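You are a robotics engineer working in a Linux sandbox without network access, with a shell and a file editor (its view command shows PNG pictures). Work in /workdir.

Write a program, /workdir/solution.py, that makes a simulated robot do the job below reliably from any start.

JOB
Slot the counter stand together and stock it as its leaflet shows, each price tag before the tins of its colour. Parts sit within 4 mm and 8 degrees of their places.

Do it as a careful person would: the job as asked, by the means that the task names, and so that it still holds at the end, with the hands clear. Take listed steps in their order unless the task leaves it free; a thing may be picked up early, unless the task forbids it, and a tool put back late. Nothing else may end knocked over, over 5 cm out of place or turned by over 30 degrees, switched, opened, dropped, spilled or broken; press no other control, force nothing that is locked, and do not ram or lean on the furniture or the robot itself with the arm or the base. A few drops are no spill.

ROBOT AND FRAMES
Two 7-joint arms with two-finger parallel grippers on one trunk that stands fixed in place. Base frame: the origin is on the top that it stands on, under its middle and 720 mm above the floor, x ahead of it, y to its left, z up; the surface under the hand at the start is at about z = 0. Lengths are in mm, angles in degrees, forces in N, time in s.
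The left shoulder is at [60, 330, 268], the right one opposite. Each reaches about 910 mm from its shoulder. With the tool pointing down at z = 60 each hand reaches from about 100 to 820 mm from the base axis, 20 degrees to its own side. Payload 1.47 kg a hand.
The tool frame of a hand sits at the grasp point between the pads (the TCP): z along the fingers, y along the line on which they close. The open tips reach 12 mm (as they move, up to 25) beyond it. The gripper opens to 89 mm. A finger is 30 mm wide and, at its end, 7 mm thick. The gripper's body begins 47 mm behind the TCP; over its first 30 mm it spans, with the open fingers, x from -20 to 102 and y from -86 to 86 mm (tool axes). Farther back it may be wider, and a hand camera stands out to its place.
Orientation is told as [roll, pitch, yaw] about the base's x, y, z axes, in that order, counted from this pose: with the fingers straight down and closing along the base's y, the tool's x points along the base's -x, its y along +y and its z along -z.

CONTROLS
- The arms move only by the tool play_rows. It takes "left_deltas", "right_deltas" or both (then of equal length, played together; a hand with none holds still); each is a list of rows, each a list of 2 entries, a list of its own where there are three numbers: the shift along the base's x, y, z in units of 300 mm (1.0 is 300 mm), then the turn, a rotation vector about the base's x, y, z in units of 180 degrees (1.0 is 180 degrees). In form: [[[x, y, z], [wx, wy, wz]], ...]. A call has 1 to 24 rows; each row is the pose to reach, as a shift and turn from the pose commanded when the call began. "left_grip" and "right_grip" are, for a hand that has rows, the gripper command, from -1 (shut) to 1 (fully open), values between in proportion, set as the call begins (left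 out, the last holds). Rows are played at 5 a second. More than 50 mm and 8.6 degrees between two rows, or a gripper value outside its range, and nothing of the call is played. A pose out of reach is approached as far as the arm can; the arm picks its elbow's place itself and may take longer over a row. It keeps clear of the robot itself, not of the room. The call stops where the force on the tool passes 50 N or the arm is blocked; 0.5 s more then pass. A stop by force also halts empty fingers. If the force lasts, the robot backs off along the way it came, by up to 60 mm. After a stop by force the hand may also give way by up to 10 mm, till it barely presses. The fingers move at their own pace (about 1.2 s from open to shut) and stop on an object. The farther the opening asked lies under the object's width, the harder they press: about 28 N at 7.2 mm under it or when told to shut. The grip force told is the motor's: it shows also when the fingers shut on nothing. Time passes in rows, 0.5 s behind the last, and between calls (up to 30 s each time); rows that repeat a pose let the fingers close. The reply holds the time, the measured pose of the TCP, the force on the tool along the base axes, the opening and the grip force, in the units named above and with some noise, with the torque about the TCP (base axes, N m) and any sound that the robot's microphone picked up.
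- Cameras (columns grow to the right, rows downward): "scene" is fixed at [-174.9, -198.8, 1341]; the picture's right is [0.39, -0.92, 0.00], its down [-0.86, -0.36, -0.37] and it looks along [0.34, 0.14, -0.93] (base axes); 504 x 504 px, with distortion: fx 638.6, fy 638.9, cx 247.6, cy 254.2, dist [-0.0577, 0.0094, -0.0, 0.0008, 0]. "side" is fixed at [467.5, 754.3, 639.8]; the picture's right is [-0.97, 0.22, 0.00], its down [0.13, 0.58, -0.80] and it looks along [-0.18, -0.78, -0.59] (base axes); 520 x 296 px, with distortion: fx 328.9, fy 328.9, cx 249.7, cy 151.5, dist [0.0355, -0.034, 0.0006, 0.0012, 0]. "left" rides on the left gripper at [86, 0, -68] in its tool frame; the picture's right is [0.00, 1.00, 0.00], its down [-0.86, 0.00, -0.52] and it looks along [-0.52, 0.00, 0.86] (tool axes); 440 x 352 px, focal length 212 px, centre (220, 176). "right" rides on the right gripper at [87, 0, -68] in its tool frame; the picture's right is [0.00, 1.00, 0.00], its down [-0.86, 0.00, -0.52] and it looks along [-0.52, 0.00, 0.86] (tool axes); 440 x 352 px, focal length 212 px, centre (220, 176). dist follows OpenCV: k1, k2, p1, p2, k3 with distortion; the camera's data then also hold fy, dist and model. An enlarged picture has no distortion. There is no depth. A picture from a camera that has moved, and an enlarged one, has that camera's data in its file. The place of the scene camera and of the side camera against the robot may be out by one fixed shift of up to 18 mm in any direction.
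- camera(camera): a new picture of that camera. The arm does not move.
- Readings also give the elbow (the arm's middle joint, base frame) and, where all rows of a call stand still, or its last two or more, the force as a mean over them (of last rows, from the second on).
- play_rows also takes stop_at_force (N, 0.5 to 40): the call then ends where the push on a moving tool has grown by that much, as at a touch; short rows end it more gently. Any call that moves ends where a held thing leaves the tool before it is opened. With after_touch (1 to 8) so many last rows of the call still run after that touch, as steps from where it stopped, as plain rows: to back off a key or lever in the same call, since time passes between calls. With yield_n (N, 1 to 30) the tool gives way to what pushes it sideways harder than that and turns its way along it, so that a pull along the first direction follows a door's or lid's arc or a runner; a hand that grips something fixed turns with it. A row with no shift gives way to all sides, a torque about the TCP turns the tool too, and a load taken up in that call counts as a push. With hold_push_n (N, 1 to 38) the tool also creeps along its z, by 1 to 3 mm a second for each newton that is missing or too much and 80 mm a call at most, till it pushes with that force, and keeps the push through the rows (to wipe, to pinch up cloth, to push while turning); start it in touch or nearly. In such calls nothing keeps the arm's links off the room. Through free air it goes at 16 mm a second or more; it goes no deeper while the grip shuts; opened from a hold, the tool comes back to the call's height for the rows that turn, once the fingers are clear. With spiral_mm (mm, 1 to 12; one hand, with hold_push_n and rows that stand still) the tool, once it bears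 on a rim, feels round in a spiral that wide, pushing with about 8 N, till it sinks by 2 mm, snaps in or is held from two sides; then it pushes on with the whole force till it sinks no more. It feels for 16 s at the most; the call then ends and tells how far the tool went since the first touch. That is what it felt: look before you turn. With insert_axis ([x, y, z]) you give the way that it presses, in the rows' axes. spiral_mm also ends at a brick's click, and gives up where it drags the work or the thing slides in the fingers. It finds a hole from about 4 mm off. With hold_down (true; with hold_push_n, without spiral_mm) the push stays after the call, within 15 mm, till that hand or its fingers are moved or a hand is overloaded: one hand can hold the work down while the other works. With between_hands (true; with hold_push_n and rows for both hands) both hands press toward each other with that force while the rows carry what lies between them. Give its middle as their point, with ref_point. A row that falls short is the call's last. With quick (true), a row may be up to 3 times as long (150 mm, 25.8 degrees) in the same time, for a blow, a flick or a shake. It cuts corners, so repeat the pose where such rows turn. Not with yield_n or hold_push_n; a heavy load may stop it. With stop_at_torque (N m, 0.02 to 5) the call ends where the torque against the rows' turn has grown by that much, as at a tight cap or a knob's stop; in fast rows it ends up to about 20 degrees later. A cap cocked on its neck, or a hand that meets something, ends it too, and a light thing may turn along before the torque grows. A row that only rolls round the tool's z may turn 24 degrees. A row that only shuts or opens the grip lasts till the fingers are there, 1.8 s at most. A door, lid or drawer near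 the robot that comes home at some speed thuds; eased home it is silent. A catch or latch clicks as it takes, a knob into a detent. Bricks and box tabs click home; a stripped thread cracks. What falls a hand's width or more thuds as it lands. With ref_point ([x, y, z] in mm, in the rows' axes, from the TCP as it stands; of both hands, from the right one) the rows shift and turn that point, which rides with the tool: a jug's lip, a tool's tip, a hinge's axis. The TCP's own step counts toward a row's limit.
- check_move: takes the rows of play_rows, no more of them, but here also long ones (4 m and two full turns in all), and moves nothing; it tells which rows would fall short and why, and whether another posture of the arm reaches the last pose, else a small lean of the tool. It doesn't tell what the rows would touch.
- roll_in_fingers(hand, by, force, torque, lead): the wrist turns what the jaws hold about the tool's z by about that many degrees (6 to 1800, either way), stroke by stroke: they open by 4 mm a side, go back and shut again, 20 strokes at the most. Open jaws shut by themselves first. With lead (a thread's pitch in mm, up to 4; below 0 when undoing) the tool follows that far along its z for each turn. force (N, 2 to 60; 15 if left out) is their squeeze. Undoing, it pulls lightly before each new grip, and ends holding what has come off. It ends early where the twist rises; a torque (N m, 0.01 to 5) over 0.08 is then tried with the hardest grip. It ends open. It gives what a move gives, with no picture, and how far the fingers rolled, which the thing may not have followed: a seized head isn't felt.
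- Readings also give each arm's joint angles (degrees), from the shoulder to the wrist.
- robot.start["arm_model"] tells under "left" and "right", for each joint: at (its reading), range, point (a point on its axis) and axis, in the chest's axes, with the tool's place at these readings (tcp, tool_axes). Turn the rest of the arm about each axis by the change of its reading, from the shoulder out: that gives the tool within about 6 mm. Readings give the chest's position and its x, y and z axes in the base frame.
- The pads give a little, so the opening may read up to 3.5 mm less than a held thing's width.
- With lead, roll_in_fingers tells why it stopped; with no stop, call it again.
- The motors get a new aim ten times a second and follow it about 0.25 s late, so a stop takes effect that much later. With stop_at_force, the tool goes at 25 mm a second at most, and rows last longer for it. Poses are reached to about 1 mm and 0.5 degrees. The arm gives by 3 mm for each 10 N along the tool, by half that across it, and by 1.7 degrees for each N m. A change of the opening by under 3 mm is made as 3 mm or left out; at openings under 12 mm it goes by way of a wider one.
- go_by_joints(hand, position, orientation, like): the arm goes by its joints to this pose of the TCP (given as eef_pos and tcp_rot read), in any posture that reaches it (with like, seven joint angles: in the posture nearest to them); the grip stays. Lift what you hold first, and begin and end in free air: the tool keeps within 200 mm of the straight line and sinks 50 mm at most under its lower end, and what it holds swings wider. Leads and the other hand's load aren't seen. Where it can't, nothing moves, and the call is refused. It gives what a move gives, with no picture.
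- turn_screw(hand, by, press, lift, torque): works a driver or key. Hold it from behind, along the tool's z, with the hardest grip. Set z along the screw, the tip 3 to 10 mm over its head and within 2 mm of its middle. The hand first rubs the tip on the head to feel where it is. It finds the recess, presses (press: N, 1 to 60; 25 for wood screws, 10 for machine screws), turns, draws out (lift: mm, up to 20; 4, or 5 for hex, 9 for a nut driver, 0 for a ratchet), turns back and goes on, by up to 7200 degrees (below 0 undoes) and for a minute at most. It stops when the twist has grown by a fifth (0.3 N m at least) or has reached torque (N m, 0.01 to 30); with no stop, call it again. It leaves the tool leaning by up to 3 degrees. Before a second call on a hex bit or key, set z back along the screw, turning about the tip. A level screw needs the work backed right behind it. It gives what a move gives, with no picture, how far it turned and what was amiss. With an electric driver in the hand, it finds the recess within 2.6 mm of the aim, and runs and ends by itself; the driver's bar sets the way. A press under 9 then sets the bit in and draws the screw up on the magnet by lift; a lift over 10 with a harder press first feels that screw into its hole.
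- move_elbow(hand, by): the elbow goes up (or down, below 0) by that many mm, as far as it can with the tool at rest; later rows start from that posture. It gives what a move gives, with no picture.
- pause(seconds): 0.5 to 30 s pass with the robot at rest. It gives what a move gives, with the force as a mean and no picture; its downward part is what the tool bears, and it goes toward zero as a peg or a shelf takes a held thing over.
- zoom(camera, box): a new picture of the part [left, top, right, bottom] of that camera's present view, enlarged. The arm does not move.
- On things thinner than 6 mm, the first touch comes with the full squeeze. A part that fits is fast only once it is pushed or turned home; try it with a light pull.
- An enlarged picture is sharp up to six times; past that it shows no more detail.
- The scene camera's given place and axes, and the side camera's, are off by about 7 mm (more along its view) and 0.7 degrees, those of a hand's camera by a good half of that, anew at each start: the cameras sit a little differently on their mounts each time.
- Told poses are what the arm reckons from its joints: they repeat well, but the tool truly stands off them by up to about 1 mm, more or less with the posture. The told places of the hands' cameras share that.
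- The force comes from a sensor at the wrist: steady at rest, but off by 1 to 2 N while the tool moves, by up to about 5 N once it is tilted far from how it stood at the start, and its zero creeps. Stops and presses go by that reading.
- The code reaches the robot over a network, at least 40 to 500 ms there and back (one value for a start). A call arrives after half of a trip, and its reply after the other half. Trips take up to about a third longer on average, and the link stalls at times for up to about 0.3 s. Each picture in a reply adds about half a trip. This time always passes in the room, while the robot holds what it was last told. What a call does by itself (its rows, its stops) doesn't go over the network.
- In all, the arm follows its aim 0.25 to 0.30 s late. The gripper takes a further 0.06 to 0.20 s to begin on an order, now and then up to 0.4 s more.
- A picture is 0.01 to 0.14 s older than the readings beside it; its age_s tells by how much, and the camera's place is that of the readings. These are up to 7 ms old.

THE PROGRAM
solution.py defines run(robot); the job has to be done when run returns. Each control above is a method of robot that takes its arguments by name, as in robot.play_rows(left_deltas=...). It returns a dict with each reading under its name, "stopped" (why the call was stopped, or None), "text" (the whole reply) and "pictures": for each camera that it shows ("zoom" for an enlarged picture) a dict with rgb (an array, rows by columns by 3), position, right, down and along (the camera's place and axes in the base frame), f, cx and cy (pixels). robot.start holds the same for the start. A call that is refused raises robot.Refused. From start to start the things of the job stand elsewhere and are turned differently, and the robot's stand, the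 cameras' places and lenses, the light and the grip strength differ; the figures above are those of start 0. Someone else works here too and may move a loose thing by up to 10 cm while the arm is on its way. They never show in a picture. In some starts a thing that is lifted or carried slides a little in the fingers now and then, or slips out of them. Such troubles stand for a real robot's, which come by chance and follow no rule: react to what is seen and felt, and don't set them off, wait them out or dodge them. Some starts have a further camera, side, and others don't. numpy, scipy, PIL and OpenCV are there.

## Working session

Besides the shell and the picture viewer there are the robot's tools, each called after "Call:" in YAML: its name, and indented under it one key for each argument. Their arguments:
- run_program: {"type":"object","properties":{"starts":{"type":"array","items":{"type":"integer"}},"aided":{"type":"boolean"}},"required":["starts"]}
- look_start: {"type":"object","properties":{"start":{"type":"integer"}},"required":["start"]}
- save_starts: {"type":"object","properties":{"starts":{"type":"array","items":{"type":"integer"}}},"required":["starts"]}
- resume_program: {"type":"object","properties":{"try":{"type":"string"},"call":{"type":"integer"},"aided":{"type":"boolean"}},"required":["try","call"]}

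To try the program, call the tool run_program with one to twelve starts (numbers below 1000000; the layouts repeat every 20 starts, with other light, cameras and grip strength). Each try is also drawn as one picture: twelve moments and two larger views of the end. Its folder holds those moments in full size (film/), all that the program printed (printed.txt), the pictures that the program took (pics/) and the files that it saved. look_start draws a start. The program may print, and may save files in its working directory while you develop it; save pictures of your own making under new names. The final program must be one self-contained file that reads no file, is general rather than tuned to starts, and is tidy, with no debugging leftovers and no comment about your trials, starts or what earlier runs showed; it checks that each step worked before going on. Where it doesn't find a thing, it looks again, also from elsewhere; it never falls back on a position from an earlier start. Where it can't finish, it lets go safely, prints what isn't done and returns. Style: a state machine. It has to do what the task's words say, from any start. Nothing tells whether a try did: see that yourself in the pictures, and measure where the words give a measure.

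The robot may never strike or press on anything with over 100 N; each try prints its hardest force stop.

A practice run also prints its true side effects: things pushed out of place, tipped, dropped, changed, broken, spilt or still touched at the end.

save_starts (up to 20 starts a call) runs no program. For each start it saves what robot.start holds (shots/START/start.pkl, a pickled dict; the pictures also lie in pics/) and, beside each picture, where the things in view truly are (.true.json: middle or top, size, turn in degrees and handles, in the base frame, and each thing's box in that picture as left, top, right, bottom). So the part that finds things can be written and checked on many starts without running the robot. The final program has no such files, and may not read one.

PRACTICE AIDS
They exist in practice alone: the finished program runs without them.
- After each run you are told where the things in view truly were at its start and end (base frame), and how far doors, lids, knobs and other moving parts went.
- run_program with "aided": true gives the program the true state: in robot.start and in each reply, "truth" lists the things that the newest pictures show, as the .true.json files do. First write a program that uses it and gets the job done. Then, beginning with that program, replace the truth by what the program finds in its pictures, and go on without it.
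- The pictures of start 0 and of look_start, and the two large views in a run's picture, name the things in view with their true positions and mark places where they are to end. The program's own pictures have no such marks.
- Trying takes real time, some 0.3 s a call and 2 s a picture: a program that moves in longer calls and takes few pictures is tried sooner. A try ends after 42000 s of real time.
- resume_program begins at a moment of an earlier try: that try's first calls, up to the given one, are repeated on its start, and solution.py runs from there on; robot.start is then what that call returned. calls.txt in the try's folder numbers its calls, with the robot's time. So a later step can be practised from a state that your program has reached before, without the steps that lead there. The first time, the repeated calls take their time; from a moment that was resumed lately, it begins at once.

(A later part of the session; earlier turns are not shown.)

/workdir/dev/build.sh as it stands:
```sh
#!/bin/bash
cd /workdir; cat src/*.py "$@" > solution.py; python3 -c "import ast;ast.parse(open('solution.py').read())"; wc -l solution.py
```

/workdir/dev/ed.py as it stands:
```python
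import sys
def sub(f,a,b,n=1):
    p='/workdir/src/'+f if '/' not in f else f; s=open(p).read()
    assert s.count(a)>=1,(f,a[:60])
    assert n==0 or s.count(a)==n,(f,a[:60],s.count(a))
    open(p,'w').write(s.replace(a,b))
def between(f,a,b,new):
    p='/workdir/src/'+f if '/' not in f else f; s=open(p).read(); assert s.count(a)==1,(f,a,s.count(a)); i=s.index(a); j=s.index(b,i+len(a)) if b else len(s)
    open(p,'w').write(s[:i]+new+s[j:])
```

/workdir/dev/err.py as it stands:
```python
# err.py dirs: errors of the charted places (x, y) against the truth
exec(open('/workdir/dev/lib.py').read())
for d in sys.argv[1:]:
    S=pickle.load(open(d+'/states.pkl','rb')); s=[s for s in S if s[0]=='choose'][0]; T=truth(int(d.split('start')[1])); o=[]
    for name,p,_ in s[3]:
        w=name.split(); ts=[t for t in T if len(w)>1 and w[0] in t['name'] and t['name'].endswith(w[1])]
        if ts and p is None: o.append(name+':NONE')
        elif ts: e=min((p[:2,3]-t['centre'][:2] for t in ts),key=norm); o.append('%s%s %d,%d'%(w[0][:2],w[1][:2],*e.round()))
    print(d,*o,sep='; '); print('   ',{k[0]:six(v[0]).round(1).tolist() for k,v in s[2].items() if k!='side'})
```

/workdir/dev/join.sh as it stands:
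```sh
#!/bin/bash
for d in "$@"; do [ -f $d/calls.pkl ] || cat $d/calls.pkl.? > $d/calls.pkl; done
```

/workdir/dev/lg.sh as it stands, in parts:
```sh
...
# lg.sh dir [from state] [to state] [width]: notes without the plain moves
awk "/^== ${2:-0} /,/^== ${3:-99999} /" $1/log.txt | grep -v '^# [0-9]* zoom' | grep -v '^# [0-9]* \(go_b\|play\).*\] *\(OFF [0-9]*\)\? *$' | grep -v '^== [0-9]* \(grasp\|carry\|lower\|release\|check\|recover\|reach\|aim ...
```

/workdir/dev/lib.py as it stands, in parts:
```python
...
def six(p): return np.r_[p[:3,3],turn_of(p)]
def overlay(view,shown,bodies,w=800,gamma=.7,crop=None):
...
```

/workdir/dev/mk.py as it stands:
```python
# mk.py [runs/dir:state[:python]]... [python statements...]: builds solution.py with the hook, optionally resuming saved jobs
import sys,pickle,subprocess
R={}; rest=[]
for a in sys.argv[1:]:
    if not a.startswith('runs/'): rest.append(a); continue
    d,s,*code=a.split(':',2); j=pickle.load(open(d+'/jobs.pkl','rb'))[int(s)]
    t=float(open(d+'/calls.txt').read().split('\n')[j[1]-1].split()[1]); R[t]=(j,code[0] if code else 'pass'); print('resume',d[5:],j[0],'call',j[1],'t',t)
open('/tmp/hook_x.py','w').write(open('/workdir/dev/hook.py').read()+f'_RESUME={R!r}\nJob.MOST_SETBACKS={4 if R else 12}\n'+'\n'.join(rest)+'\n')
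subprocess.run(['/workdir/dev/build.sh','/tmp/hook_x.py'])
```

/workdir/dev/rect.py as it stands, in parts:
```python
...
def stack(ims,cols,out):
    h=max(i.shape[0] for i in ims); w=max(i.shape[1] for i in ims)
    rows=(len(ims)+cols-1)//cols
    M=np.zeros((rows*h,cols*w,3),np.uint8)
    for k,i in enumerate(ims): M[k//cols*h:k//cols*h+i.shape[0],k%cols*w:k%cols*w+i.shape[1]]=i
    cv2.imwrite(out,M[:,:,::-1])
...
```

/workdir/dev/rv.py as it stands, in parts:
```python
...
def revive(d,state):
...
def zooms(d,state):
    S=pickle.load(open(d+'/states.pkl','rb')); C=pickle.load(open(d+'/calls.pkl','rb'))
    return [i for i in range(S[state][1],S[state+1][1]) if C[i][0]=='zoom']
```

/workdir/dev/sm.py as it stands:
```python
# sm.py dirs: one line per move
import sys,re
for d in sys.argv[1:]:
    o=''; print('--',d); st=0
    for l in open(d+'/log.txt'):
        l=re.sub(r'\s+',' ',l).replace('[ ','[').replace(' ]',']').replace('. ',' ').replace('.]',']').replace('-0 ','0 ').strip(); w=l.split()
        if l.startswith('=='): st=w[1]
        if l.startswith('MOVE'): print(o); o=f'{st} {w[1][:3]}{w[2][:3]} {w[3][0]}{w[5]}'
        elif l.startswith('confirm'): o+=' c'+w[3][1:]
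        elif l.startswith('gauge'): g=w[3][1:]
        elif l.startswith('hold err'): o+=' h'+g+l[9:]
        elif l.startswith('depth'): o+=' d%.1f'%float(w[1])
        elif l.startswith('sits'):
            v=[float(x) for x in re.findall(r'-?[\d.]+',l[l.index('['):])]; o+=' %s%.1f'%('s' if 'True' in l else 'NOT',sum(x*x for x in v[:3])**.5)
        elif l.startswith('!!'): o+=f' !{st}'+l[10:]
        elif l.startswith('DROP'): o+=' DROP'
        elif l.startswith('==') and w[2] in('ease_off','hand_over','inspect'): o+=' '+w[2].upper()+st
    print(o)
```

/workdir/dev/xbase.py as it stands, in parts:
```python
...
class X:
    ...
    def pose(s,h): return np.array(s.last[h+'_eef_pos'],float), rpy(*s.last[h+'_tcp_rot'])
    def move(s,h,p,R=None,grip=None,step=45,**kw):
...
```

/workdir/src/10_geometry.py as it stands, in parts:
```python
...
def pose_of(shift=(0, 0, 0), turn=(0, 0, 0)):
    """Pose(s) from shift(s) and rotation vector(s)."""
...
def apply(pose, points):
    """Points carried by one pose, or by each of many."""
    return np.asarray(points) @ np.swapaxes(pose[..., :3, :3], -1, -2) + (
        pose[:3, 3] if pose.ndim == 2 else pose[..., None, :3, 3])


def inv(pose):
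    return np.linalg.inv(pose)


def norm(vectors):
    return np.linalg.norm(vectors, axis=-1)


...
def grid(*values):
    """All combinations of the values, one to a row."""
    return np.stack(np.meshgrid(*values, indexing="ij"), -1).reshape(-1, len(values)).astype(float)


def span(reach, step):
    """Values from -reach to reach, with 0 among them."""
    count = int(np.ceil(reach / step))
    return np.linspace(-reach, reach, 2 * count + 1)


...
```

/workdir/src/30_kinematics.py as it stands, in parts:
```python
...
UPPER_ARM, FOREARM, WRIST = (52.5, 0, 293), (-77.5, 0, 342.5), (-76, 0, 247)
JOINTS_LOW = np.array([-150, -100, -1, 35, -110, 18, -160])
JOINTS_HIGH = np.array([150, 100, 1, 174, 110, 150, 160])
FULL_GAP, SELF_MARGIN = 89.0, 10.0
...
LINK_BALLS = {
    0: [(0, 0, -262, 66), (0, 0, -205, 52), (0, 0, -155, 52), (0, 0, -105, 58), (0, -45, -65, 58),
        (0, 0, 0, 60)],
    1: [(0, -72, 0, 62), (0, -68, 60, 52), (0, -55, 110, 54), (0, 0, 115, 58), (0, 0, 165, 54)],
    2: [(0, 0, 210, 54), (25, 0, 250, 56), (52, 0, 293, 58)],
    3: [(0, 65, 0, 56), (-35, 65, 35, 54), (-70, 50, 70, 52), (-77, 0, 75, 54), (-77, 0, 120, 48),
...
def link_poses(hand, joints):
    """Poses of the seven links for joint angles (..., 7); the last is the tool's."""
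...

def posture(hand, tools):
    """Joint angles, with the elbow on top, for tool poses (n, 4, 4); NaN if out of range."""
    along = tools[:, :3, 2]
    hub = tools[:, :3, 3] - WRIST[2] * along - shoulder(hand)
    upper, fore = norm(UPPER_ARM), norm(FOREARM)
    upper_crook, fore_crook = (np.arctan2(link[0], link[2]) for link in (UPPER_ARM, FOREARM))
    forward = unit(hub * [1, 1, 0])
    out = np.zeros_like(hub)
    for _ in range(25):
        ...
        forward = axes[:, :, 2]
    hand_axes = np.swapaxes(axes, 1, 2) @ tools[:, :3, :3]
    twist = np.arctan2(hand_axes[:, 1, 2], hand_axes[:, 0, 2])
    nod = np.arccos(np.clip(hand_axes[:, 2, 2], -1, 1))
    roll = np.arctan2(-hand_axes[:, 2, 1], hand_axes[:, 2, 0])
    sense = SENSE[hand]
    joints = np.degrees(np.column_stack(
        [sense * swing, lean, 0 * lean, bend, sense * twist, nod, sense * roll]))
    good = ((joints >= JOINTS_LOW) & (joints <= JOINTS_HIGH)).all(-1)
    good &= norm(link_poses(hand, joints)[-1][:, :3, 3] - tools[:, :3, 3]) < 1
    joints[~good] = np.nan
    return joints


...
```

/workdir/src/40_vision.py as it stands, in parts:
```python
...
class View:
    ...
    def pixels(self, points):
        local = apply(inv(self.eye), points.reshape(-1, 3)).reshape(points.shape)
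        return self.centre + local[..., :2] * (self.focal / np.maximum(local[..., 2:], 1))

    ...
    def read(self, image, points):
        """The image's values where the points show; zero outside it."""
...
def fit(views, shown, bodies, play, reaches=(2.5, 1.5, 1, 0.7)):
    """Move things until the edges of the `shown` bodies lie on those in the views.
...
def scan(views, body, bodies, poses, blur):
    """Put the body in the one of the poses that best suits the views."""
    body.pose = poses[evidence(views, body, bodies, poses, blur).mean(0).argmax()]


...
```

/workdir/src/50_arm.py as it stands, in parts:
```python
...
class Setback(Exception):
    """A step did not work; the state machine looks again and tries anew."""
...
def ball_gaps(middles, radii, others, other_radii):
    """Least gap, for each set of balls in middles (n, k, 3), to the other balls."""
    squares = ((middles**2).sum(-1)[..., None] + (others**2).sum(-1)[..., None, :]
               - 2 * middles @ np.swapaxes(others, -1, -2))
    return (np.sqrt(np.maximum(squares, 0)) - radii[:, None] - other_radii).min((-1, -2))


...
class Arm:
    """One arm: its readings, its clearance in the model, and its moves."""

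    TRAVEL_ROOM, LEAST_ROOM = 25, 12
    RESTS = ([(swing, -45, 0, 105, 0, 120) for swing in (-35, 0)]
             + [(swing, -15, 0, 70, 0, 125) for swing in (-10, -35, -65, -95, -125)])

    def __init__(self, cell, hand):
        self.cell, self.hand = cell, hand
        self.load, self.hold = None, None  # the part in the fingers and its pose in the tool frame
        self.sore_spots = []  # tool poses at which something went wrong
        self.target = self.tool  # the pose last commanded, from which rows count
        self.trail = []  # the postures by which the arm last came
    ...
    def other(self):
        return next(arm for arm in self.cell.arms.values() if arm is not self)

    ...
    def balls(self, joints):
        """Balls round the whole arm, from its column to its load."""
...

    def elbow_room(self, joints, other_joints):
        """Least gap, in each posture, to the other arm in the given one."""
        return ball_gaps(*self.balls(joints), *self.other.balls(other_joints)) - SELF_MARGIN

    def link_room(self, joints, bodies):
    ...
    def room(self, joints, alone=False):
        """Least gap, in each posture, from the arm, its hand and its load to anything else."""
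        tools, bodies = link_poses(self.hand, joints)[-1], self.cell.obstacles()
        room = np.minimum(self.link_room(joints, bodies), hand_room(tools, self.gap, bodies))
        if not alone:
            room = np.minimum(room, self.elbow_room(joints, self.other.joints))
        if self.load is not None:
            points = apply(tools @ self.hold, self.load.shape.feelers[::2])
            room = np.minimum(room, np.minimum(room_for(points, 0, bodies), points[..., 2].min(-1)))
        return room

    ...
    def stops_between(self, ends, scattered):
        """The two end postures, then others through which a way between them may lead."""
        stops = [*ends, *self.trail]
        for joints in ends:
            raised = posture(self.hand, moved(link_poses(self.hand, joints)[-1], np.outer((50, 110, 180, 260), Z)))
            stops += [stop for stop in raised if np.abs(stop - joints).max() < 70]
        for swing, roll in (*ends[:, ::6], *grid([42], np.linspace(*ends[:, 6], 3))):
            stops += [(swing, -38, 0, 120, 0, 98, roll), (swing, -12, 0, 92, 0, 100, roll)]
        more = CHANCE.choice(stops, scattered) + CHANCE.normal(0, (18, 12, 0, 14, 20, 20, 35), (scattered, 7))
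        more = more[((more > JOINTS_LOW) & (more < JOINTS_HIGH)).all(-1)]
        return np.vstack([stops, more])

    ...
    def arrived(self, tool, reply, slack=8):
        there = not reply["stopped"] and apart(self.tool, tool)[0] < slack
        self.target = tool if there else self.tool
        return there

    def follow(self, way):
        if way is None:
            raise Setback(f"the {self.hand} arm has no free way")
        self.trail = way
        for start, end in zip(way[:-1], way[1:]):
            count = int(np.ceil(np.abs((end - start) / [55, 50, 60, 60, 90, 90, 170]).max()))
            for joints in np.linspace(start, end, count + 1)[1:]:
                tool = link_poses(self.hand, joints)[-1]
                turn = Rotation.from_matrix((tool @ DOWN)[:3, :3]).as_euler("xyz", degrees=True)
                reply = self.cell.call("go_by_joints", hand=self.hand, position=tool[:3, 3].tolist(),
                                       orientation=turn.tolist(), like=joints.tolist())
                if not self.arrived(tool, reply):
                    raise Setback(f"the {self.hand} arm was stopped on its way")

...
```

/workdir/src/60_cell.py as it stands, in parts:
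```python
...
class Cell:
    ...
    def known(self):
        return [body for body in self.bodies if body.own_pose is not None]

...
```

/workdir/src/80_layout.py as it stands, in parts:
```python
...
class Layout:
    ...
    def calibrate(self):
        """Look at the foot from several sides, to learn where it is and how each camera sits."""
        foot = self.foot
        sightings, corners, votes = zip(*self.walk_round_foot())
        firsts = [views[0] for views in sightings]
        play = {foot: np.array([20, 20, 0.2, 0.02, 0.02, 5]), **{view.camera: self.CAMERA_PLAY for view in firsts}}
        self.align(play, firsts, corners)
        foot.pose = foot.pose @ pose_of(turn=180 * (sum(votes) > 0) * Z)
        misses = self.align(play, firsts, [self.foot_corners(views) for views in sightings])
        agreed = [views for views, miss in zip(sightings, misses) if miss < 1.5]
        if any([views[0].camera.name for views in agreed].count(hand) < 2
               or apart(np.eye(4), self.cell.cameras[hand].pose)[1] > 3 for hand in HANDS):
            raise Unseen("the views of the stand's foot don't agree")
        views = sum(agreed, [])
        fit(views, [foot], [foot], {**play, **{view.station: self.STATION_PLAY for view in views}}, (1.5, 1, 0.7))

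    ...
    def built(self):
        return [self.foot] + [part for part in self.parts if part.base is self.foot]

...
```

```bash
cd /workdir && cat > /tmp/e.py <<'E'
exec(open('/workdir/dev/ed.py').read())
sub('80_layout.py','if miss < 1.5]','if miss < 2]')
sub('30_kinematics.py','''def posture(hand, tools):''','''def wrist_reach(joints):
    """How far the wrist stands out from the shoulder's upright axis."""
    lean, slope = np.radians(joints[..., 1]), np.radians(joints[..., 1] + joints[..., 3])
    return sum(link[0] * np.cos(turn) + link[2] * np.sin(turn) for link, turn in ((UPPER_ARM, lean), (FOREARM, slope)))


def in_range(joints):
    """Whether each posture is within the joints' ranges, with the wrist clear of the shoulder's axis."""
    return ((joints >= JOINTS_LOW) & (joints <= JOINTS_HIGH)).all(-1) & (wrist_reach(joints) > 60)


def strides(start, end, careful):
    """Postures on the straight way, near enough to each other for the robot to find just these."""
    for longest in ([55, 50, 60, 60, 90, 90, 170], [14, 12, 12, 14, 14, 14, 50]):
        postures = np.linspace(start, end, int(np.abs((end - start) / longest).max()) + 2)[1:]
        if not (careful or ((wrist_reach(postures) < 150) & (np.abs(postures[:, 4]) > 2)).any()):
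            break
    return postures


def posture(hand, tools):''')
sub('30_kinematics.py','''    good = ((joints >= JOINTS_LOW) & (joints <= JOINTS_HIGH)).all(-1)
    good &= norm(link_poses(hand, joints)[-1][:, :3, 3] - tools[:, :3, 3]) < 1
''','''    good = in_range(joints) & (norm(link_poses(hand, joints)[-1][:, :3, 3] - tools[:, :3, 3]) < 1)
''')
sub('50_arm.py','''            stops += [(swing, -38, 0, 120, 0, 98, roll), (swing, -12, 0, 92, 0, 100, roll)]
''','''            stops += [(swing, lean, 0, bend, 0, nod, roll) for lean, bend, nod in self.CARRIAGES]
''')
sub('50_arm.py','''        more = more[((more > JOINTS_LOW) & (more < JOINTS_HIGH)).all(-1)]
        return np.vstack([stops, more])''','''        return np.vstack([stops, more[in_range(more)]])''')
sub('50_arm.py','''    RESTS = (''','''    CARRIAGES = ((-45, 105, 120), (-38, 120, 98), (-12, 92, 100))  # lean, bend and nod to swing round with
    RESTS = (''')
sub('50_arm.py','''            count = int(np.ceil(np.abs((end - start) / [55, 50, 60, 60, 90, 90, 170]).max()))
            for joints in np.linspace(start, end, count + 1)[1:]:
''','''            for joints in strides(start, end, careful=self.cell.whim > 0):
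''')
sub('50_arm.py','''                if not self.arrived(tool, reply):
                    raise Setback(f"the {self.hand} arm was stopped on its way")''','''                if not self.arrived(tool, reply) or np.abs(self.joints - joints).max() > 40:
                    raise Setback(f"the {self.hand} arm did not keep to its way")''')
sub('50_arm.py','''        if not alone:
            room = np.minimum(room, self.elbow_room(joints, self.other.joints))
''','''        room = np.minimum(room, self.elbow_room(joints, self.other.joints, len(LINK_BALLS[0]) if alone else None))
''')
sub('50_arm.py','''        """Least gap, in each posture, from the arm, its hand and its load to anything else."""''','''        """Least gap, in each posture, from the arm and its load to all else; if `alone`, the other arm gives way."""''')
sub('50_arm.py','''    def elbow_room(self, joints, other_joints):
        """Least gap, in each posture, to the other arm in the given one."""
        return ball_gaps(*self.balls(joints), *self.other.balls(other_joints)) - SELF_MARGIN
''','''    def elbow_room(self, joints, other_joints, count=None):
        """Least gap, in each posture, to the other arm in the given one, or to so many of its first balls."""
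        middles, radii = self.other.balls(other_joints)
        return ball_gaps(*self.balls(joints), middles[:count], radii[:count]) - SELF_MARGIN
''')
E
python3 /tmp/e.py; sed -i '2,3d' /tmp/t6.py; python3 /tmp/t6.py 2>&1 | tr -s ' ' | head -50; cat dev/plan.py
```

```text
74 [-43. -28. 2. 168. -11. 46. 129.] [ 43. 5. 0. 127. -9. 55. 137.] 55 room [40. 32.39] [40. 32.39] [-35. -45. -0. 105. 0. 120. 57.]
[[-43. -28. 2. 168. -11. 46. 129.]
 [-39. -42. -0. 132. -8. 95. 123.]
 [ 42. -45. 0. 105. 0. 120. 133.]
 [ 43. 5. 0. 127. -9. 55. 137.]] 1.1078436374664307
[[-43. -28. 2. 168. -11. 46. 129.]
 [-39. -42. -0. 132. -8. 95. 123.]
 [ 42. -45. 0. 105. 0. 120. 133.]
 [ 43. 5. 0. 127. -9. 55. 137.]] 1.070584774017334
[[-43. -28. 2. 168. -11. 46. 129.]
 [-39. -42. -0. 132. -8. 95. 123.]
 [ 42. -45. 0. 105. 0. 120. 133.]
 [ 43. 5. 0. 127. -9. 55. 137.]] 1.081885576248169
87 [-43. -30. -2. 170. -13. 46. -52.] [ 42. 3. 0. 129. -10. 55. -44.] 55 room [34.96 32.39] [34.96 32.39] [-35. -45. -0. 105. 0. 120. 57.]
[[-43. -30. -2. 170. -13. 46. -52.]
 [-43. -44. -0. 158. -9. 71. -56.]
 [-43. -45. 0. 105. 0. 120. -52.]
 [ 42. -45. 0. 105. 0. 120. -52.]
 [ 42. 3. 0. 129. -10. 55. -44.]] 1.2536001205444336
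[[-43. -30. -2. 170. -13. 46. -52.]
 [-43. -44. -0. 158. -9. 71. -56.]
 [-43. -45. 0. 105. 0. 120. -52.]
 [ 42. -45. 0. 105. 0. 120. -52.]
 [ 42. 3. 0. 129. -10. 55. -44.]] 1.2835757732391357
[[-43. -30. -2. 170. -13. 46. -52.]
 [-43. -44. -0. 158. -9. 71. -56.]
 [-43. -45. 0. 105. 0. 120. -52.]
 [ 42. -45. 0. 105. 0. 120. -52.]
 [ 42. 3. 0. 129. -10. 55. -44.]] 1.26871919631958
100 [ -84. -27. -0. 173. 49. 56. -138.] [ 54. 25. 0. 102. -23. 87. 151.] 55 room [40. 32.39] [40. 32.39] [-35. -45. -0. 105. 0. 120. 57.]
[[ -84. -27. -0. 173. 49. 56. -138.]
 [ -92. -50. -0. 156. 37. 90. -115.]
 [ 42. -45. 0. 105. 0. 120. -138.]
 [ 54. 25. 0. 102. -23. 87. 151.]] 1.3106606006622314
[[ -84. -27. -0. 173. 49. 56. -138.]
 [ -92. -50. -0. 156. 37. 90. -115.]
 [ 42. -45. 0. 105. 0. 120. -138.]
 [ 54. 25. 0. 102. -23. 87. 151.]] 1.2942702770233154
[[ -84. -27. -0. 173. 49. 56. -138.]
 [ -92. -50. -0. 156. 37. 90. -115.]
 [ 42. -45. 0. 105. 0. 120. -138.]
 [ 54. 25. 0. 102. -23. 87. 151.]] 1.2876405715942383
[ 376.43 -242.14 0. ] [480.71 172.94 0. ] [(array([-200., -90., 700.]), array([ 90., 90., 1000.]))]
exec(open('/workdir/dev/replay.py').read())
FLIP={(14,'strawberry'),(8,'strawberry')}
class R:
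    def __init__(s,k): s.start=pickle.load(open(f'/workdir/shots/{k}/start.pkl','rb'))
def world(k):
    cell=Cell(R(k)); lay=Layout(cell); T=truth(k); cell.keep_out=[HEAD]; used=set()
    for b in lay.parts:
        w=b.name.split(); ts=[t for t in T if w[0] in t['name'] and t['name'].endswith(w[1]) and id(t) not in used]
        if ts: t=ts[0]; used.add(id(t)); b.pose=tpose(t,np.mean(t['foot_top_z']))@pose_of(turn=t['tilt']*X*(-1 if (k,b.colour) in FLIP else 1)); b.t=t
    lay.foot.pose=tpose([t for t in T if t['name']=='stand foot'][0],0)
    h=lay.boards[0]; lay.rack.pose=tpose(h.t,0)@pose_of((0,-88,0))
    back=[t for t in lay.tins if t.pose is not None]; back=[max([t for t in back if t.colour==c],key=lambda t:t.place[0]) for c in ('pandan','vanilla')]
    d=back[1].place-back[0].place; lay.tray.pose=pose_of(back[1].place*[1,1,0],np.degrees(np.arctan2(d[1],d[0]))*Z)@pose_of((0,-67,0))
    m=[t for t in T if 'multipack' in t['name']]; c=np.array(m[0]['centre'])+(-79,160,-257) if m else np.array([lay.tray.place[0]+130,-246,0])
    lay.crates.pose=lay.carton.pose=pose_of(c,-90*Z); lay.leaflet.pose=pose_of((max(lay.foot.place[0]+160,470),150,0),-90*Z)
    return cell,lay
if __name__=='__main__':
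  for k in map(int,sys.argv[1:]):
    try: cell,lay=world(k)
    except Exception as e: print(k,'ERR',e); continue
    out=[]; t0=time.process_time(); pl=Planner(cell,lay)
    for seat in seats_for(FLAVOURS):
        for p in lay.parts:
            if p.own_pose is None: p.pose=pose_of((2000,0,0))
        for n in range(6):
            try: m=pl.next_move(seat)
            except Setback: m=None; break
            l=angle((m.part.pose@m.grip)[:3,2],-Z); l2=angle((m.goal@m.grip)[:3,2],-Z); m.part.pose=m.goal; t='%s%d/%d'%(m.arm.hand[0],m.cost,l)
            if m.seat: out.append(t if "tag" in seat.name else ""); m.part.rest_on(lay.foot); break
            out.append('[%s %s/%d>%d,%d,%d]'%(m.part.name[:3]+m.part.name[-4:],t,l2,*m.goal[:3,3]))
        if not (m and m.seat): out.append('NONE:'+seat.name); p=[p for p in lay.parts if p.name==seat.name and p.base is None][0]; p.pose=lay.foot.pose@seat.pose; p.rest_on(lay.foot)
    print(k,'yaw %d'%heading(lay.foot.pose),' '.join(out),'cpu %d'%(time.process_time()-t0),flush=True)
```

```bash
cd /workdir && python3 dev/mk.py
```

```text
2607 solution.py
```

Call:
run_program:
  starts: [51,41,45]

```text
start 51: the program ran to its end; ended at 1384 s after 743 calls; force stops 0; side effects: none; picture: runs/036_start51/film.png
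truly, at the start (base frame, mm): stand foot middle [322.0, 2.0, 27.0], turned 92.0 degrees; sloping side board middle [266.0, 329.0, 65.0], turned -93.0 degrees; sloping side board middle [310.0, 326.0, 65.0], turned -93.0 degrees; low front board middle [179.0, 334.0, 28.0], turned -93.0 degrees; middle board middle [223.0, 331.0, 32.0], turned -93.0 degrees; header board middle [354.0, 324.0, 86.0], turned -93.0 degrees; strawberry price tag middle [165.0, -358.0, 26.0], turned -89.0 degrees; strawberry wafer tin middle [230.0, -281.0, 52.0], turned -89.0 degrees; strawberry wafer tin middle [307.0, -355.0, 52.0], turned -89.0 degrees; pandan price tag middle [146.0, -138.0, 10.0], turned -128.0 degrees; pandan wafer tin middle [232.0, -357.0, 52.0], turned -89.0 degrees; pandan wafer tin middle [303.0, -203.0, 52.0], turned -89.0 degrees; vanilla price tag middle [163.0, -282.0, 26.0], turned -89.0 degrees; vanilla wafer tin middle [228.0, -205.0, 52.0], turned -89.0 degrees; vanilla wafer tin middle [305.0, -279.0, 52.0], turned -89.0 degrees; strawberry wafer multipack middle [454.0, -404.0, 257.0], turned 86.0 degrees
truly, at the end (base frame, mm): stand foot middle [322.0, 2.0, 27.0], turned 92.0 degrees; sloping side board middle [326.0, -102.0, 69.0], turned -178.0 degrees; sloping side board middle [318.0, 108.0, 69.0], turned -178.0 degrees; low front board middle [388.0, 5.0, 48.0], turned 92.0 degrees; middle board middle [322.0, 3.0, 74.0], turned 92.0 degrees; header board middle [256.0, 1.0, 138.0], turned 92.0 degrees; strawberry price tag middle [390.0, -56.0, 60.0], turned 92.0 degrees; strawberry wafer tin middle [291.0, -60.0, 93.0], turned 6.0 degrees; strawberry wafer tin middle [358.0, -58.0, 60.0], turned 130.0 degrees; pandan price tag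 middle [388.0, 4.0, 60.0], turned -88.0 degrees; pandan wafer tin middle [355.0, 4.0, 60.0], turned 58.0 degrees; pandan wafer tin middle [290.0, 1.0, 93.0], turned 98.0 degrees; vanilla price tag middle [385.0, 68.0, 60.0], turned -88.0 degrees; vanilla wafer tin middle [287.0, 64.0, 93.0], turned 94.0 degrees; vanilla wafer tin middle [352.0, 66.0, 60.0], turned 93.0 degrees; left full carton flap middle [184.0, -705.0, 402.0], turned to 243.0 degrees (shut 0.0, open 190.0)
truly, parts that move: left full carton flap turns from 0 (shut) to 190 (open) degrees: 243 at the start, 243 to 243 on the way, 243 at the end; cardboard liner flap turns from 0 (shut) to 93 (open) degrees: 93 at the start, 93 to 93 on the way, 93 at the end
Setback: the pandan tin has slid too far in the fingers.
The stand is built and stocked.

start 41: the program ran to its end; ended at 1638 s after 1013 calls; force stops 0; side effects: none; picture: runs/036_start41/film.png
truly, at the start (base frame, mm): stand foot middle [252.0, 29.0, 27.0], turned 172.0 degrees; sloping side board middle [315.0, 290.0, 65.0], turned -90.0 degrees; sloping side board middle [359.0, 290.0, 65.0], turned -90.0 degrees; low front board middle [227.0, 290.0, 28.0], turned -90.0 degrees; middle board middle [271.0, 290.0, 32.0], turned -90.0 degrees; header board middle [403.0, 290.0, 86.0], turned -90.0 degrees; strawberry price tag middle [220.0, -356.0, 26.0], turned -90.0 degrees; strawberry wafer tin middle [287.0, -280.0, 52.0], turned -90.0 degrees; strawberry wafer tin middle [362.0, -356.0, 52.0], turned -90.0 degrees; pandan price tag middle [344.0, -151.0, 14.0], turned -10.0 degrees; pandan wafer tin middle [287.0, -356.0, 52.0], turned -90.0 degrees; pandan wafer tin middle [362.0, -204.0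, 52.0], turned -90.0 degrees; vanilla price tag middle [220.0, -280.0, 26.0], turned -90.0 degrees; vanilla wafer tin middle [287.0, -204.0, 52.0], turned -90.0 degrees; vanilla wafer tin middle [362.0, -280.0, 52.0], turned -90.0 degrees; strawberry wafer multipack middle [501.0, -406.0, 257.0], turned 87.0 degrees
truly, at the end (base frame, mm): stand foot middle [248.0, 28.0, 27.0], turned 173.0 degrees; sloping side board middle [351.0, 15.0, 69.0], turned -97.0 degrees; sloping side board middle [142.0, 40.0, 69.0], turned -97.0 degrees; low front board middle [255.0, 93.0, 48.0], turned 173.0 degrees; middle board middle [247.0, 28.0, 74.0], turned 173.0 degrees; header board middle [238.0, -38.0, 138.0], turned 173.0 degrees; strawberry price tag middle [317.0, 86.0, 60.0], turned 173.0 degrees; strawberry wafer tin middle [304.0, -12.0, 93.0], turned 173.0 degrees; strawberry wafer tin middle [313.0, 54.0, 60.0], turned 155.0 degrees; pandan price tag middle [256.0, 93.0, 60.0], turned 173.0 degrees; pandan wafer tin middle [252.0, 60.0, 60.0], turned 155.0 degrees; pandan wafer tin middle [242.0, -4.0, 93.0], turned 174.0 degrees; vanilla price tag middle [194.0, 100.0, 60.0], turned 173.0 degrees; vanilla wafer tin middle [181.0, 3.0, 93.0], turned 173.0 degrees; vanilla wafer tin middle [189.0, 68.0, 60.0], turned 173.0 degrees; strawberry wafer multipack middle [501.0, -406.0, 257.0], turned 87.0 degrees
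Setback: the header board did not go home.
Setback: the header board did not go home.
Setback: the front board did not go home.
Setback: the front board did not go home.
Setback: the right arm has no free way.
The stand is built and stocked.

start 45: the program ran to its end; ended at 1339 s after 721 calls; force stops 0; side effects: none; picture: runs/036_start45/film.png
truly, at the start (base frame, mm): stand foot middle [271.0, -100.0, 27.0], turned 150.0 degrees; sloping side board middle [315.0, 201.0, 65.0], turned -86.0 degrees; sloping side board middle [359.0, 204.0, 65.0], turned -86.0 degrees; low front board middle [228.0, 196.0, 28.0], turned -86.0 degrees; middle board middle [272.0, 199.0, 32.0], turned -86.0 degrees; header board middle [403.0, 207.0, 86.0], turned -86.0 degrees; strawberry price tag middle [207.0, -452.0, 26.0], turned -92.0 degrees; strawberry wafer tin middle [277.0, -379.0, 52.0], turned -92.0 degrees; strawberry wafer tin middle [349.0, -458.0, 52.0], turned -92.0 degrees; pandan price tag middle [213.0, -300.0, 26.0], turned -92.0 degrees; pandan wafer tin middle [274.0, -455.0, 52.0], turned -92.0 degrees; pandan wafer tin middle [355.0, -306.0, 52.0], turned -92.0 degrees; vanilla price tag middle [233.0, -392.0, 18.0], turned 100.0 degrees; vanilla wafer tin middle [291.0, -285.0, 52.0], turned 93.0 degrees; vanilla wafer tin middle [352.0, -382.0, 52.0], turned -92.0 degrees; strawberry wafer multipack middle [501.0, -506.0, 257.0], turned 87.0 degrees
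truly, at the end (base frame, mm): stand foot middle [271.0, -100.0, 27.0], turned 150.0 degrees; sloping side board middle [361.0, -152.0, 69.0], turned -120.0 degrees; sloping side board middle [179.0, -47.0, 69.0], turned -120.0 degrees; low front board middle [304.0, -43.0, 48.0], turned 150.0 degrees; middle board middle [270.0, -100.0, 74.0], turned 150.0 degrees; header board middle [237.0, -157.0, 138.0], turned 150.0 degrees; strawberry price tag middle [356.0, -72.0, 60.0], turned 150.0 degrees; strawberry wafer tin middle [308.0, -160.0, 93.0], turned 147.0 degrees; strawberry wafer tin middle [340.0, -101.0, 60.0], turned 147.0 degrees; pandan price tag middle [304.0, -43.0, 60.0], turned 150.0 degrees; pandan wafer tin middle [287.0, -71.0, 60.0], turned 149.0 degrees; pandan wafer tin middle [253.0, -129.0, 93.0], turned 147.0 degrees; vanilla price tag middle [251.0, -13.0, 60.0], turned 150.0 degrees; vanilla wafer tin middle [199.0, -98.0, 93.0], turned -27.0 degrees; vanilla wafer tin middle [234.0, -40.0, 60.0], turned 129.0 degrees; left full carton flap middle [234.0, -805.0, 402.0], turned to 243.0 degrees (shut 0.0, open 190.0)
truly, parts that move: left full carton flap turns from 0 (shut) to 190 (open) degrees: 243 at the start, 243 to 243 on the way, 243 at the end; cardboard liner flap turns from 0 (shut) to 93 (open) degrees: 93 at the start, 93 to 93 on the way, 93 at the end
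Setback: the right arm has no free way.
The stand is built and stocked.
```

```bash
cd /workdir; python3 dev/sm.py $(ls -d runs/*|tail -3) | sed 's/\[[^]]*\]//g' | cut -c1-220 | paste -sd'|' | sed 's/|--/\n--/g'; for d in $(ls -d runs/*|tail -3); do tail -1 $d/log.txt; grep -c OFF $d/log.txt; done
```

```text
-- runs/036_start41| c.65 c.63 c.60 c.74 c.66 c.49|3 sidboa l35 c.58 h.73 d-0.2 s0.3|12 heaboa l91 c.47 d0.3 c.48|19 sidboa l58 c.70 h.78 d-0.1 s2.9|28 heaboa l32 c.45 h.61 EASE_OFF34 h.61 EASE_OFF37 h.63 EASE_OFF40 h.60 EASE_OFF43 h.60 EASE_OFF46 h.60 EASE_OFF49 !49 the header board did not go home NOT52.4|53 heaboa r32 c.51 h.47 EASE_OFF58 h.66 d16.5 EASE_OFF62 h.66 d16.4 EASE_OFF66 h.63 d15.5 EASE_OFF70 h.63 d14.4 EASE_OFF74 h.60 d13.2 EASE_OFF78 !78 the header board did not go home NOT15.0|82 heaboa r28 c.53 h.65 d11.0 EASE_OFF88 h.57 d12.2 EASE_OFF92 h.61 d11.7 EASE_OFF96 h.63 d7.0 EASE_OFF100 h.60 d1.8 s1.0|106 midboa r35 c.59 h.66 d-1.1 s1.8|115 froboa r50 c.56 h.54 EASE_OFF121 h.56 EASE_OFF124 h.56 EASE_OFF127 h.56 d17.0 EASE_OFF131 h.58 d17.1 EASE_OFF135 h.58 d16.4 EASE_OFF139 !139 the front board did not go home NOT19.3|143 froboa l32 c.51 h.48 EASE_OFF148 h.49 EASE_OFF151 h.48 EASE_OFF154 h.56 d15.6 EASE_OFF158 h.56 d14.2 EASE_OFF162 h.57 d16.7 EASE_OFF166 !166 the front board did not go home NOT18.0|170 froboa l32 c.49 h.54 EASE_OFF175 h.54 d-1.4 s1.4|181 strtag r57 c.83 h.68 d-0.1 s0.3 c.80|190 pantag r57 c.79 !193 the right arm has no free way d0.3 c.76 c.78|199 pantag r27 c.78 h.70 d-0.1 s0.6|208 strtin r45 c.74 d-0.4 c.69|215 vantag l35 c.76 h.70 d1.9 s1.7|224 strtin r57 c.81 h.62 d0.1 s0.6|233 pantin r77 c.78 h.47 d0.4 s1.3|242 vantin r78 c.75 h.62 d-0.5 s0.7|251 strtin r59 c.81 h.55 d0.1 s0.9|260 pantin r78 c.76 h.66 d0.5 s0.4|269 vantin l76 c.74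 h.63 d0.2 s1.1 INSPECT279 s0.5 s1.8 s1.1 s1.0 s1.5 s1.4 s2.3 s2.0 s0.7 s1.0 s1.0 s2.2 s1.9 s0.6
-- runs/036_start45| c.56 c.64 c.56 c.62 c.57 c.48|3 sidboa l35 c.71 h.71 d0.1 s0.6|12 heaboa l91 c.53 d-0.6 c.50|19 sidboa l58 c.71 h.77 d0.3 s0.5|28 heaboa l32 c.48 h.62 d0.8 s0.8|37 midboa l35 c.64 h.68 EASE_OFF43 h.67 d-1.5 s1.0|49 froboa r45 c.61 h.66 d0.2 s0.7|58 strtag r54 c.82 h.66 d-0.7 s1.1|67 pantag l87 c.77 h.68 d-0.6 s0.9 c.81|76 strtin l59 c.70 d-1.3 c.66 c.79|83 vantag l96 c.80 h.66 d-0.6 s1.9|92 strtin l57 c.74 h.57 d-0.4 s2.0|101 pantin l62 c.73 h.42 d0.0 s1.6|110 vantin l66 c.61 h.40 d0.3 s1.3|119 strtin r57 c.74 !122 the right arm has no free way h.64 d-1.1 s1.5|130 pantin r78 c.71 h.56 d-0.6 s0.9|139 vantin r74 c.66 h.46 d-0.7 s1.1 INSPECT149 s1.7 s0.8 s0.5 s0.7 s0.7 s1.3 s1.2 s2.5 s2.1 s1.2 s0.7 s1.5 s1.2 s1.4
-- runs/036_start51| c.57 c.62 c.52 c.64 c.62 c.45|3 sidboa r35 c.53 h.69 d-0.0 s0.4|12 heaboa l91 c.52 d-0.5 c.54|19 sidboa l58 c.69 h.72 d-0.1 s0.4|28 heaboa l32 c.54 h.65 d0.8 s0.6|37 midboa r63 c.65 h.65 EASE_OFF43 h.64 d-0.9 s0.5|49 froboa l109 c.44 h.44 d0.5 s0.8|58 strtag r94 c.81 h.63 d-0.3 s0.9 c.71|67 pantag r157 c.81 d-0.4 c.76 c.79|74 pantag l137 c.78 d4.3 c.73 c.81|81 pantag l126 c.83 d-0.2 c.72 c.75|88 pantag l29 c.76 h.60 d0.8 s1.7|97 vantin l58 c.50 d-0.2 c.56|104 vantag r74 c.72 h.59 d-0.2 s1.1|113 strtin l64 c.67 h.54 d-0.9 s0.9|122 pantin l74 c.69 h.51 d2.3 NOT5.4|131 pantin l67 c.77 !134 the pandan tin has slid too far in the fingers s2.6|138 vantin r77 c.57 h.60 d-1.3 s1.7|147 strtin l67 c.60 h.65 d-0.8 s1.1|156 pantin l77 c.66 h.60 d0.1 s0.5|165 vantin l78 c.64 h.57 d-0.0 s0.3 INSPECT175 s1.4 s0.9 s0.4 s0.8 s0.6 s1.0 s1.7 s1.5 s0.6 s2.1 s1.3 s1.3 s0.7 s0.5
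rss 581 cpu 468
24
rss 595 cpu 400
31
rss 580 cpu 360
28
```

```bash
cd /workdir && dev/join.sh runs/036_*; python3 dev/err.py runs/036_start41; awk '/^== 23 /,/^== 54 /' runs/036_start41/log.txt | grep -v 'zoom\|go_b\|gauge' | sed 's/stopped in row.*the for.*/STOP/; s/\[ */[/g; s/ *\]/]/g; s/\. / /g; s/\.\]/]/g; s/ t [0-9.]*//; s/gap \([0-9.]*\) \[[^]]*\]/\1/; s/ header board//' | tr -s ' ' | cut -c1-110
```

```text
runs/036_start41; stfo 0,0; hebo 0,0; sibo 0,0; sibo 0,0; mibo 0,0; frbo 0,-23; stti -1,-1; pati 0,-1; vati -1,-1; stti -1,-1; pati -1,-1; vati -1,-1; stta -1,-1; pata 0,-1; vata -1,-1
    {'s': [-12.1, -2.6, 9.4, 0.7, -0.0, 0.3], 'r': [2.7, -1.0, -4.0, -0.1, -0.3, 0.0], 'l': [-1.0, -0.7, -3.7, 0.3, 0.3, -0.2]}
== 23 aim side board
# 160 play l [141.2 -11.2 132.9] [-0.1 0.1 82.1] F [-0.2 -0.1 -0.3] 4.80 
hold err [-0.1 0.2 0.4 -0.1 0 0.1]
== 24 lower side board
# 164 play l [140.7 -11.3 126.6] [-0.1 0.1 82.2] F [-0.1 -0.2 0.1] 4.80 
# 165 play l [141 -11.7 117.6] [-0.1 -0.1 82.2] F [-0.8 -0.9 1.9] 4.80 
== 25 press side board
# 166 play l [140.8 -15.1 109.3] [0 0.8 82.2] F [-0.5 0.3 1.2] 4.80 STOP
depth -0.08
== 26 release side board
# 167 play l [140.8 -15.1 109.2] [0 0.8 82.2] F [0 0.2 0.2] 12.80 
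# 168 play l [140.1 -15.9 154] [0 0.8 82.2] F [-0.1 -0.1 0] 12.80 
== 27 check side board
sits side board True [2.7 0.8 0.5 -0.3 -0.5 -0.3]
# 171 play l [139.9 -16.6 193.9] [0 0.8 82.2] F [-0.3 -0.7 -0.2] 12.80 
== 28 choose 
MOVE left cost 32 [402.6 397.2 85.3 -0.3 0 -90.1] -> header board grip [0 0 64.6 0 0 -180]
== 29 reach
 confirm 0.45 [-0.6 0.6 -0.4 0.2 -0.1 0.2] [100 37 24]
== 30 grasp
# 176 play l [402.8 397.6 194.1] [-0.2 -0.2 90.1] F [-0.2 -0.5 0.2] 12.80 
# 177 play l [403.7 397.5 149.1] [-0.2 -0.2 90.1] F [-0.1 -0.3 0.4] 12.80 
# 178 play l [403.5 397.4 149.1] [-0.1 -0.2 90.1] F [-0.4 -0.4 0.4] 4.80 
# 179 play l [402.9 397.6 179.3] [-0.2 -0.2 90.1] F [-0.5 -0.3 -0.9] 4.80 
# 180 play l [403.3 397.5 204.3] [-0.1 -0.2 90.2] F [-0.5 -0.3 -0.6] 4.80 
== 31 carry
== 32 aim
# 187 play l [242.3 -35.8 273.3] [-0.1 0.3 -7.7] F [-0.3 -0.3 -0.8] 4.80 
hold err [0.5 0.2 0.5 -0.1 -0 -0.1]
== 33 lower
# 200 play l [243.3 -32.6 266.6] [-0.1 -0.2 -7.7] F [-0.5 -0.4 -0.4] 4.80 
# 201 play l [244.1 -33 256.8] [0 0.3 -7.9] F [-0.6 0 0.9] 4.80 STOP
== 34 ease_off
# 202 play l [243.2 -32.1 259.3] [0.1 0.2 -7.8] F [-0.2 0.3 -2.8] 4.80 
== 35 aim
hold err [1.2 0 1.1 -0.4 -1 0.1]
== 36 lower
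# 212 play l [241.8 -31.4 259.8] [0 -0.9 -7.6] F [-0.1 0.4 -2.7] 4.80 
# 213 play l [242 -32 256.3] [-0.4 -1.1 -8.4] F [-0.3 -0.2 0.7] 5.20 STOP
== 37 ease_off
# 214 play l [242.2 -31.7 259.5] [-0.3 -0.9 -7.8] F [0 0 -2] 4.80 
== 38 aim
hold err [2.2 0.1 1.5 -0.4 -2.4 0.1]
== 39 lower
# 224 play l [241.6 -30.9 260] [-0.5 -2.1 -7.2] F [-0.1 0.1 -2.8] 4.80 
# 225 play l [241.7 -32.4 255.6] [-0.5 -2.6 -7.5] F [-0.4 -0.3 -1.7] 4.80 STOP
== 40 ease_off
# 226 play l [240.7 -30.9 259.3] [-0.3 -2.3 -7.4] F [-0.4 0.1 -2.7] 4.80 
== 41 aim
hold err [4 0.2 0.8 -0.4 -4.7 0]
== 42 lower
# 236 play l [243.1 -31.2 260.4] [0.2 -4.3 -7.3] F [-0.4 0.7 -2.6] 4.80 
# 237 play l [243.9 -32.5 251.6] [-0.1 -4.8 -8] F [1.1 -0.2 0] 5.20 STOP
== 43 ease_off
# 238 play l [243 -31.2 254.1] [0 -5 -7.9] F [1.5 0.2 -3.4] 4.80 
== 44 aim
hold err [6.1 -0.2 2 -0.2 -7.8 -0]
== 45 lower
# 254 play l [239.3 -33.4 254.9] [0.5 -6.8 -7.4] F [-0.3 1.6 -1.4] 4.80 
# 255 play l [242.6 -35.4 251.5] [0.3 -7.5 -8.1] F [0.9 0.9 0.3] 5.20 STOP
== 46 ease_off
# 256 play l [242.9 -34.8 254] [0.2 -7.4 -7.9] F [0.7 0.4 -2.9] 4.80 
== 47 aim
hold err [8.5 0.1 3.4 -0.3 -10.6 0]
== 48 lower
# 274 play l [239.7 -31.6 254.9] [-0.2 -9.8 -7.6] F [-0.4 0.4 -1] 4.80 
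# 275 play l [242.8 -33.7 249.8] [-0.3 -11.6 -8.3] F [0.5 1 0.6] 5.20 STOP
== 49 ease_off
!! SETBACK the did not go home
== 50 recover
== 51 release
# 276 play l [242.9 -33.7 249.9] [-0.2 -11.1 -8.4] F [-0.5 0.2 0.4] 12.80 
# 277 play l [242.3 -33.7 294.7] [-0.3 -11.1 -8.4] F [-0.7 -0.2 0.2] 12.80 
== 52 check
sits False [-0.6 -9.8 51.5 -0.2 0.1 -2]
# 280 play l [242.1 -33.1 334.7] [-0.2 -10.6 -8.4] F [-0.9 -0.2 0.3] 12.80 
== 53 choose 
MOVE right cost 32 [243.5 -27.8 187.4 -0.5 0 169.9] -> header board grip [0 0 64.6 0 0 0]
== 54 reach
```

```bash
cd /workdir && cat > /tmp/t9.py <<'E'
exec(open('/workdir/dev/rv.py').read())
d='runs/036_start41'; job,cell,lay,V=revive(d,36); ks=zooms(d,35); print(ks,[V[k].camera.name for k in ks])
p=job.move.part
for b in lay.built()[1:]+[p]: print(b.name,six(inv(lay.foot.pose)@b.pose))
ims=[]
for k in ks:
    for x in (-105,105):
        c=apply(p.pose,grid((x-22,x+22),(-10,10),(-100,-40))); px=V[k].pixels(c.mean(0))
        if ((px>0)&(px<V[k].size)).all(): ims.append(overlay(V[k],lay.built()[1:]+[p],cell.known(),400,crop=c))
stack(ims,4,'my/m.png')
E
python3 /tmp/t9.py
```

```text
[203, 207, 211] ['left', 'right', 'right']
side board [104.2    2.67  69.53  -0.35  -0.51  89.73]
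side board [-105.26    0.05   68.96   -0.74   -0.02   90.04]
header board [  0.7   61.5  198.19  -0.3   -0.92   0.12]
```

View /workdir/my/m.png

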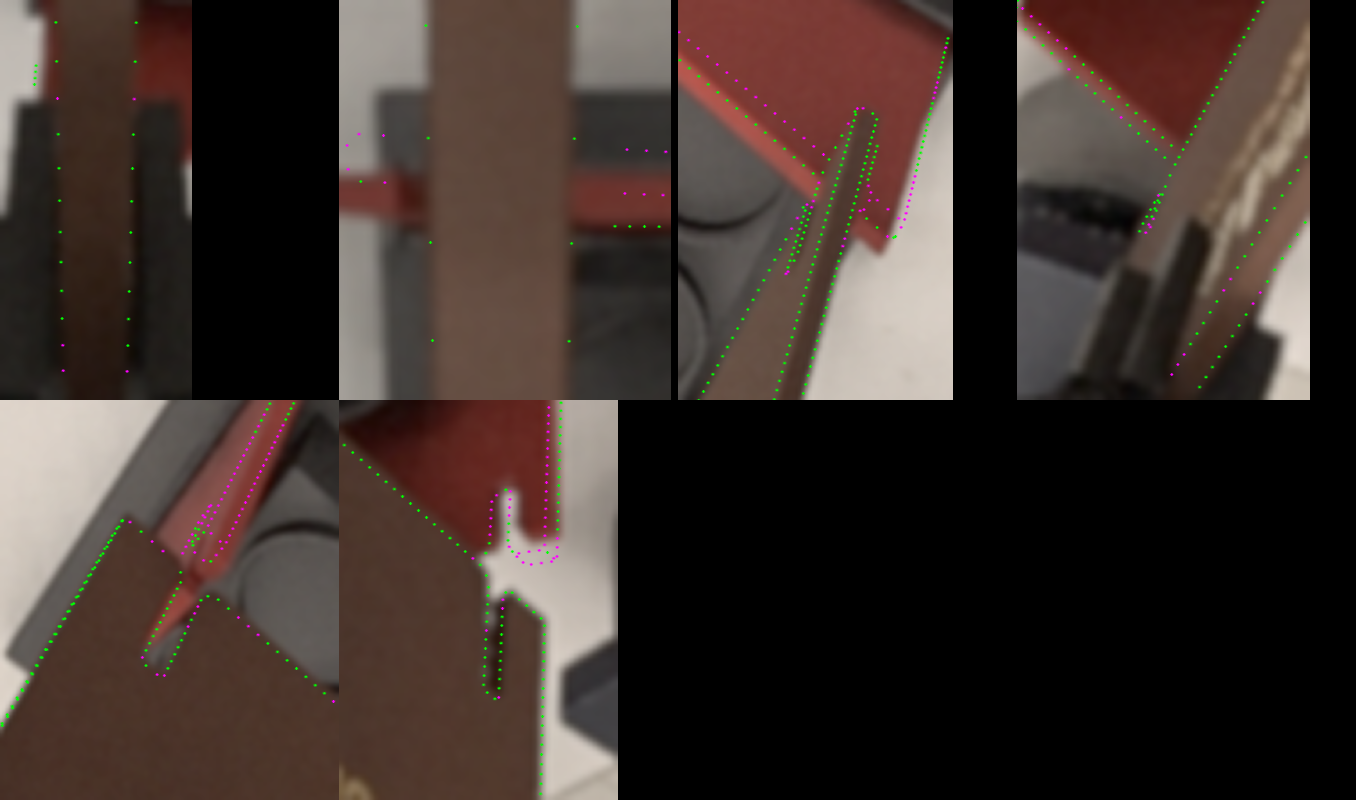

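```bash
cd /workdir && sed -i 's/revive(d,36); ks=zooms(d,35)/revive(d,33); ks=zooms(d,32)[1:]/' /tmp/t9.py && cat >> /tmp/t9.py <<'E'
for st in (27,32,35,38,41,47,52):
    job,cell,lay,V=revive(d,st+1); views=[V[k] for k in zooms(d,st)][(st==32):]; o=[]
    frames={lay.foot:np.array([3,3,1,.1,.1,.6]),**{v.station:3*lay.STATION_PLAY for v in views if v.station is not views[0].station}}
    fit(views,[lay.foot],cell.known(),frames,(4,2.5,1.5))
    for s in lay.boards[1:3]:
        P=s.pose@pose_of(-57*Z)@pose_of(turn=np.outer(span(5,.5),X))@pose_of(57*Z); scan(views,s,cell.known(),P,0.8); fit(views,[s],cell.known(),{s:np.array([2,1,1,1,.5,.3])}); o.append(six(inv(lay.foot.pose)@s.pose).round(1))
    print(st,*o)
E
python3 /tmp/t9.py
```

```text
[188, 195, 199] ['left', 'right', 'right']
side board [104.2    2.67  69.53  -0.35  -0.51  89.73]
side board [-105.26    0.05   68.96   -0.74   -0.02   90.04]
header board [  0.83  65.6  211.2   -0.06  -0.33   0.01]
27 [103.6   3.   70.5  -1.7  -0.1  89.9] [-110.2    0.    68.7   -5.7   -0.    90. ]
32 [103.6   2.   70.8  -2.1  -0.6  89.9] [-105.1    0.    69.7   -0.3   -0.2   90.2]
35 [103.    1.5  70.5  -2.5  -0.5  90. ] [-103.3   -0.8   71.     1.8   -0.5   90.1]
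38 [102.5   2.1  70.7  -2.5  -0.4  89.9] [-102.    -0.5   69.5    3.4   -0.1   90.2]
41 [103.1   1.3  70.5  -2.6  -0.4  89.8] [-101.9   -0.7   68.     3.    -0.3   89.8]
47 [103.4   1.6  69.6  -0.8  -0.2  89.8] [-109.1   -1.3   68.9   -5.    -0.1   90. ]
52 [104.9   2.9  69.2   0.4  -0.4  89.7] [-105.     1.5   69.2    0.1    0.1   90. ]
```

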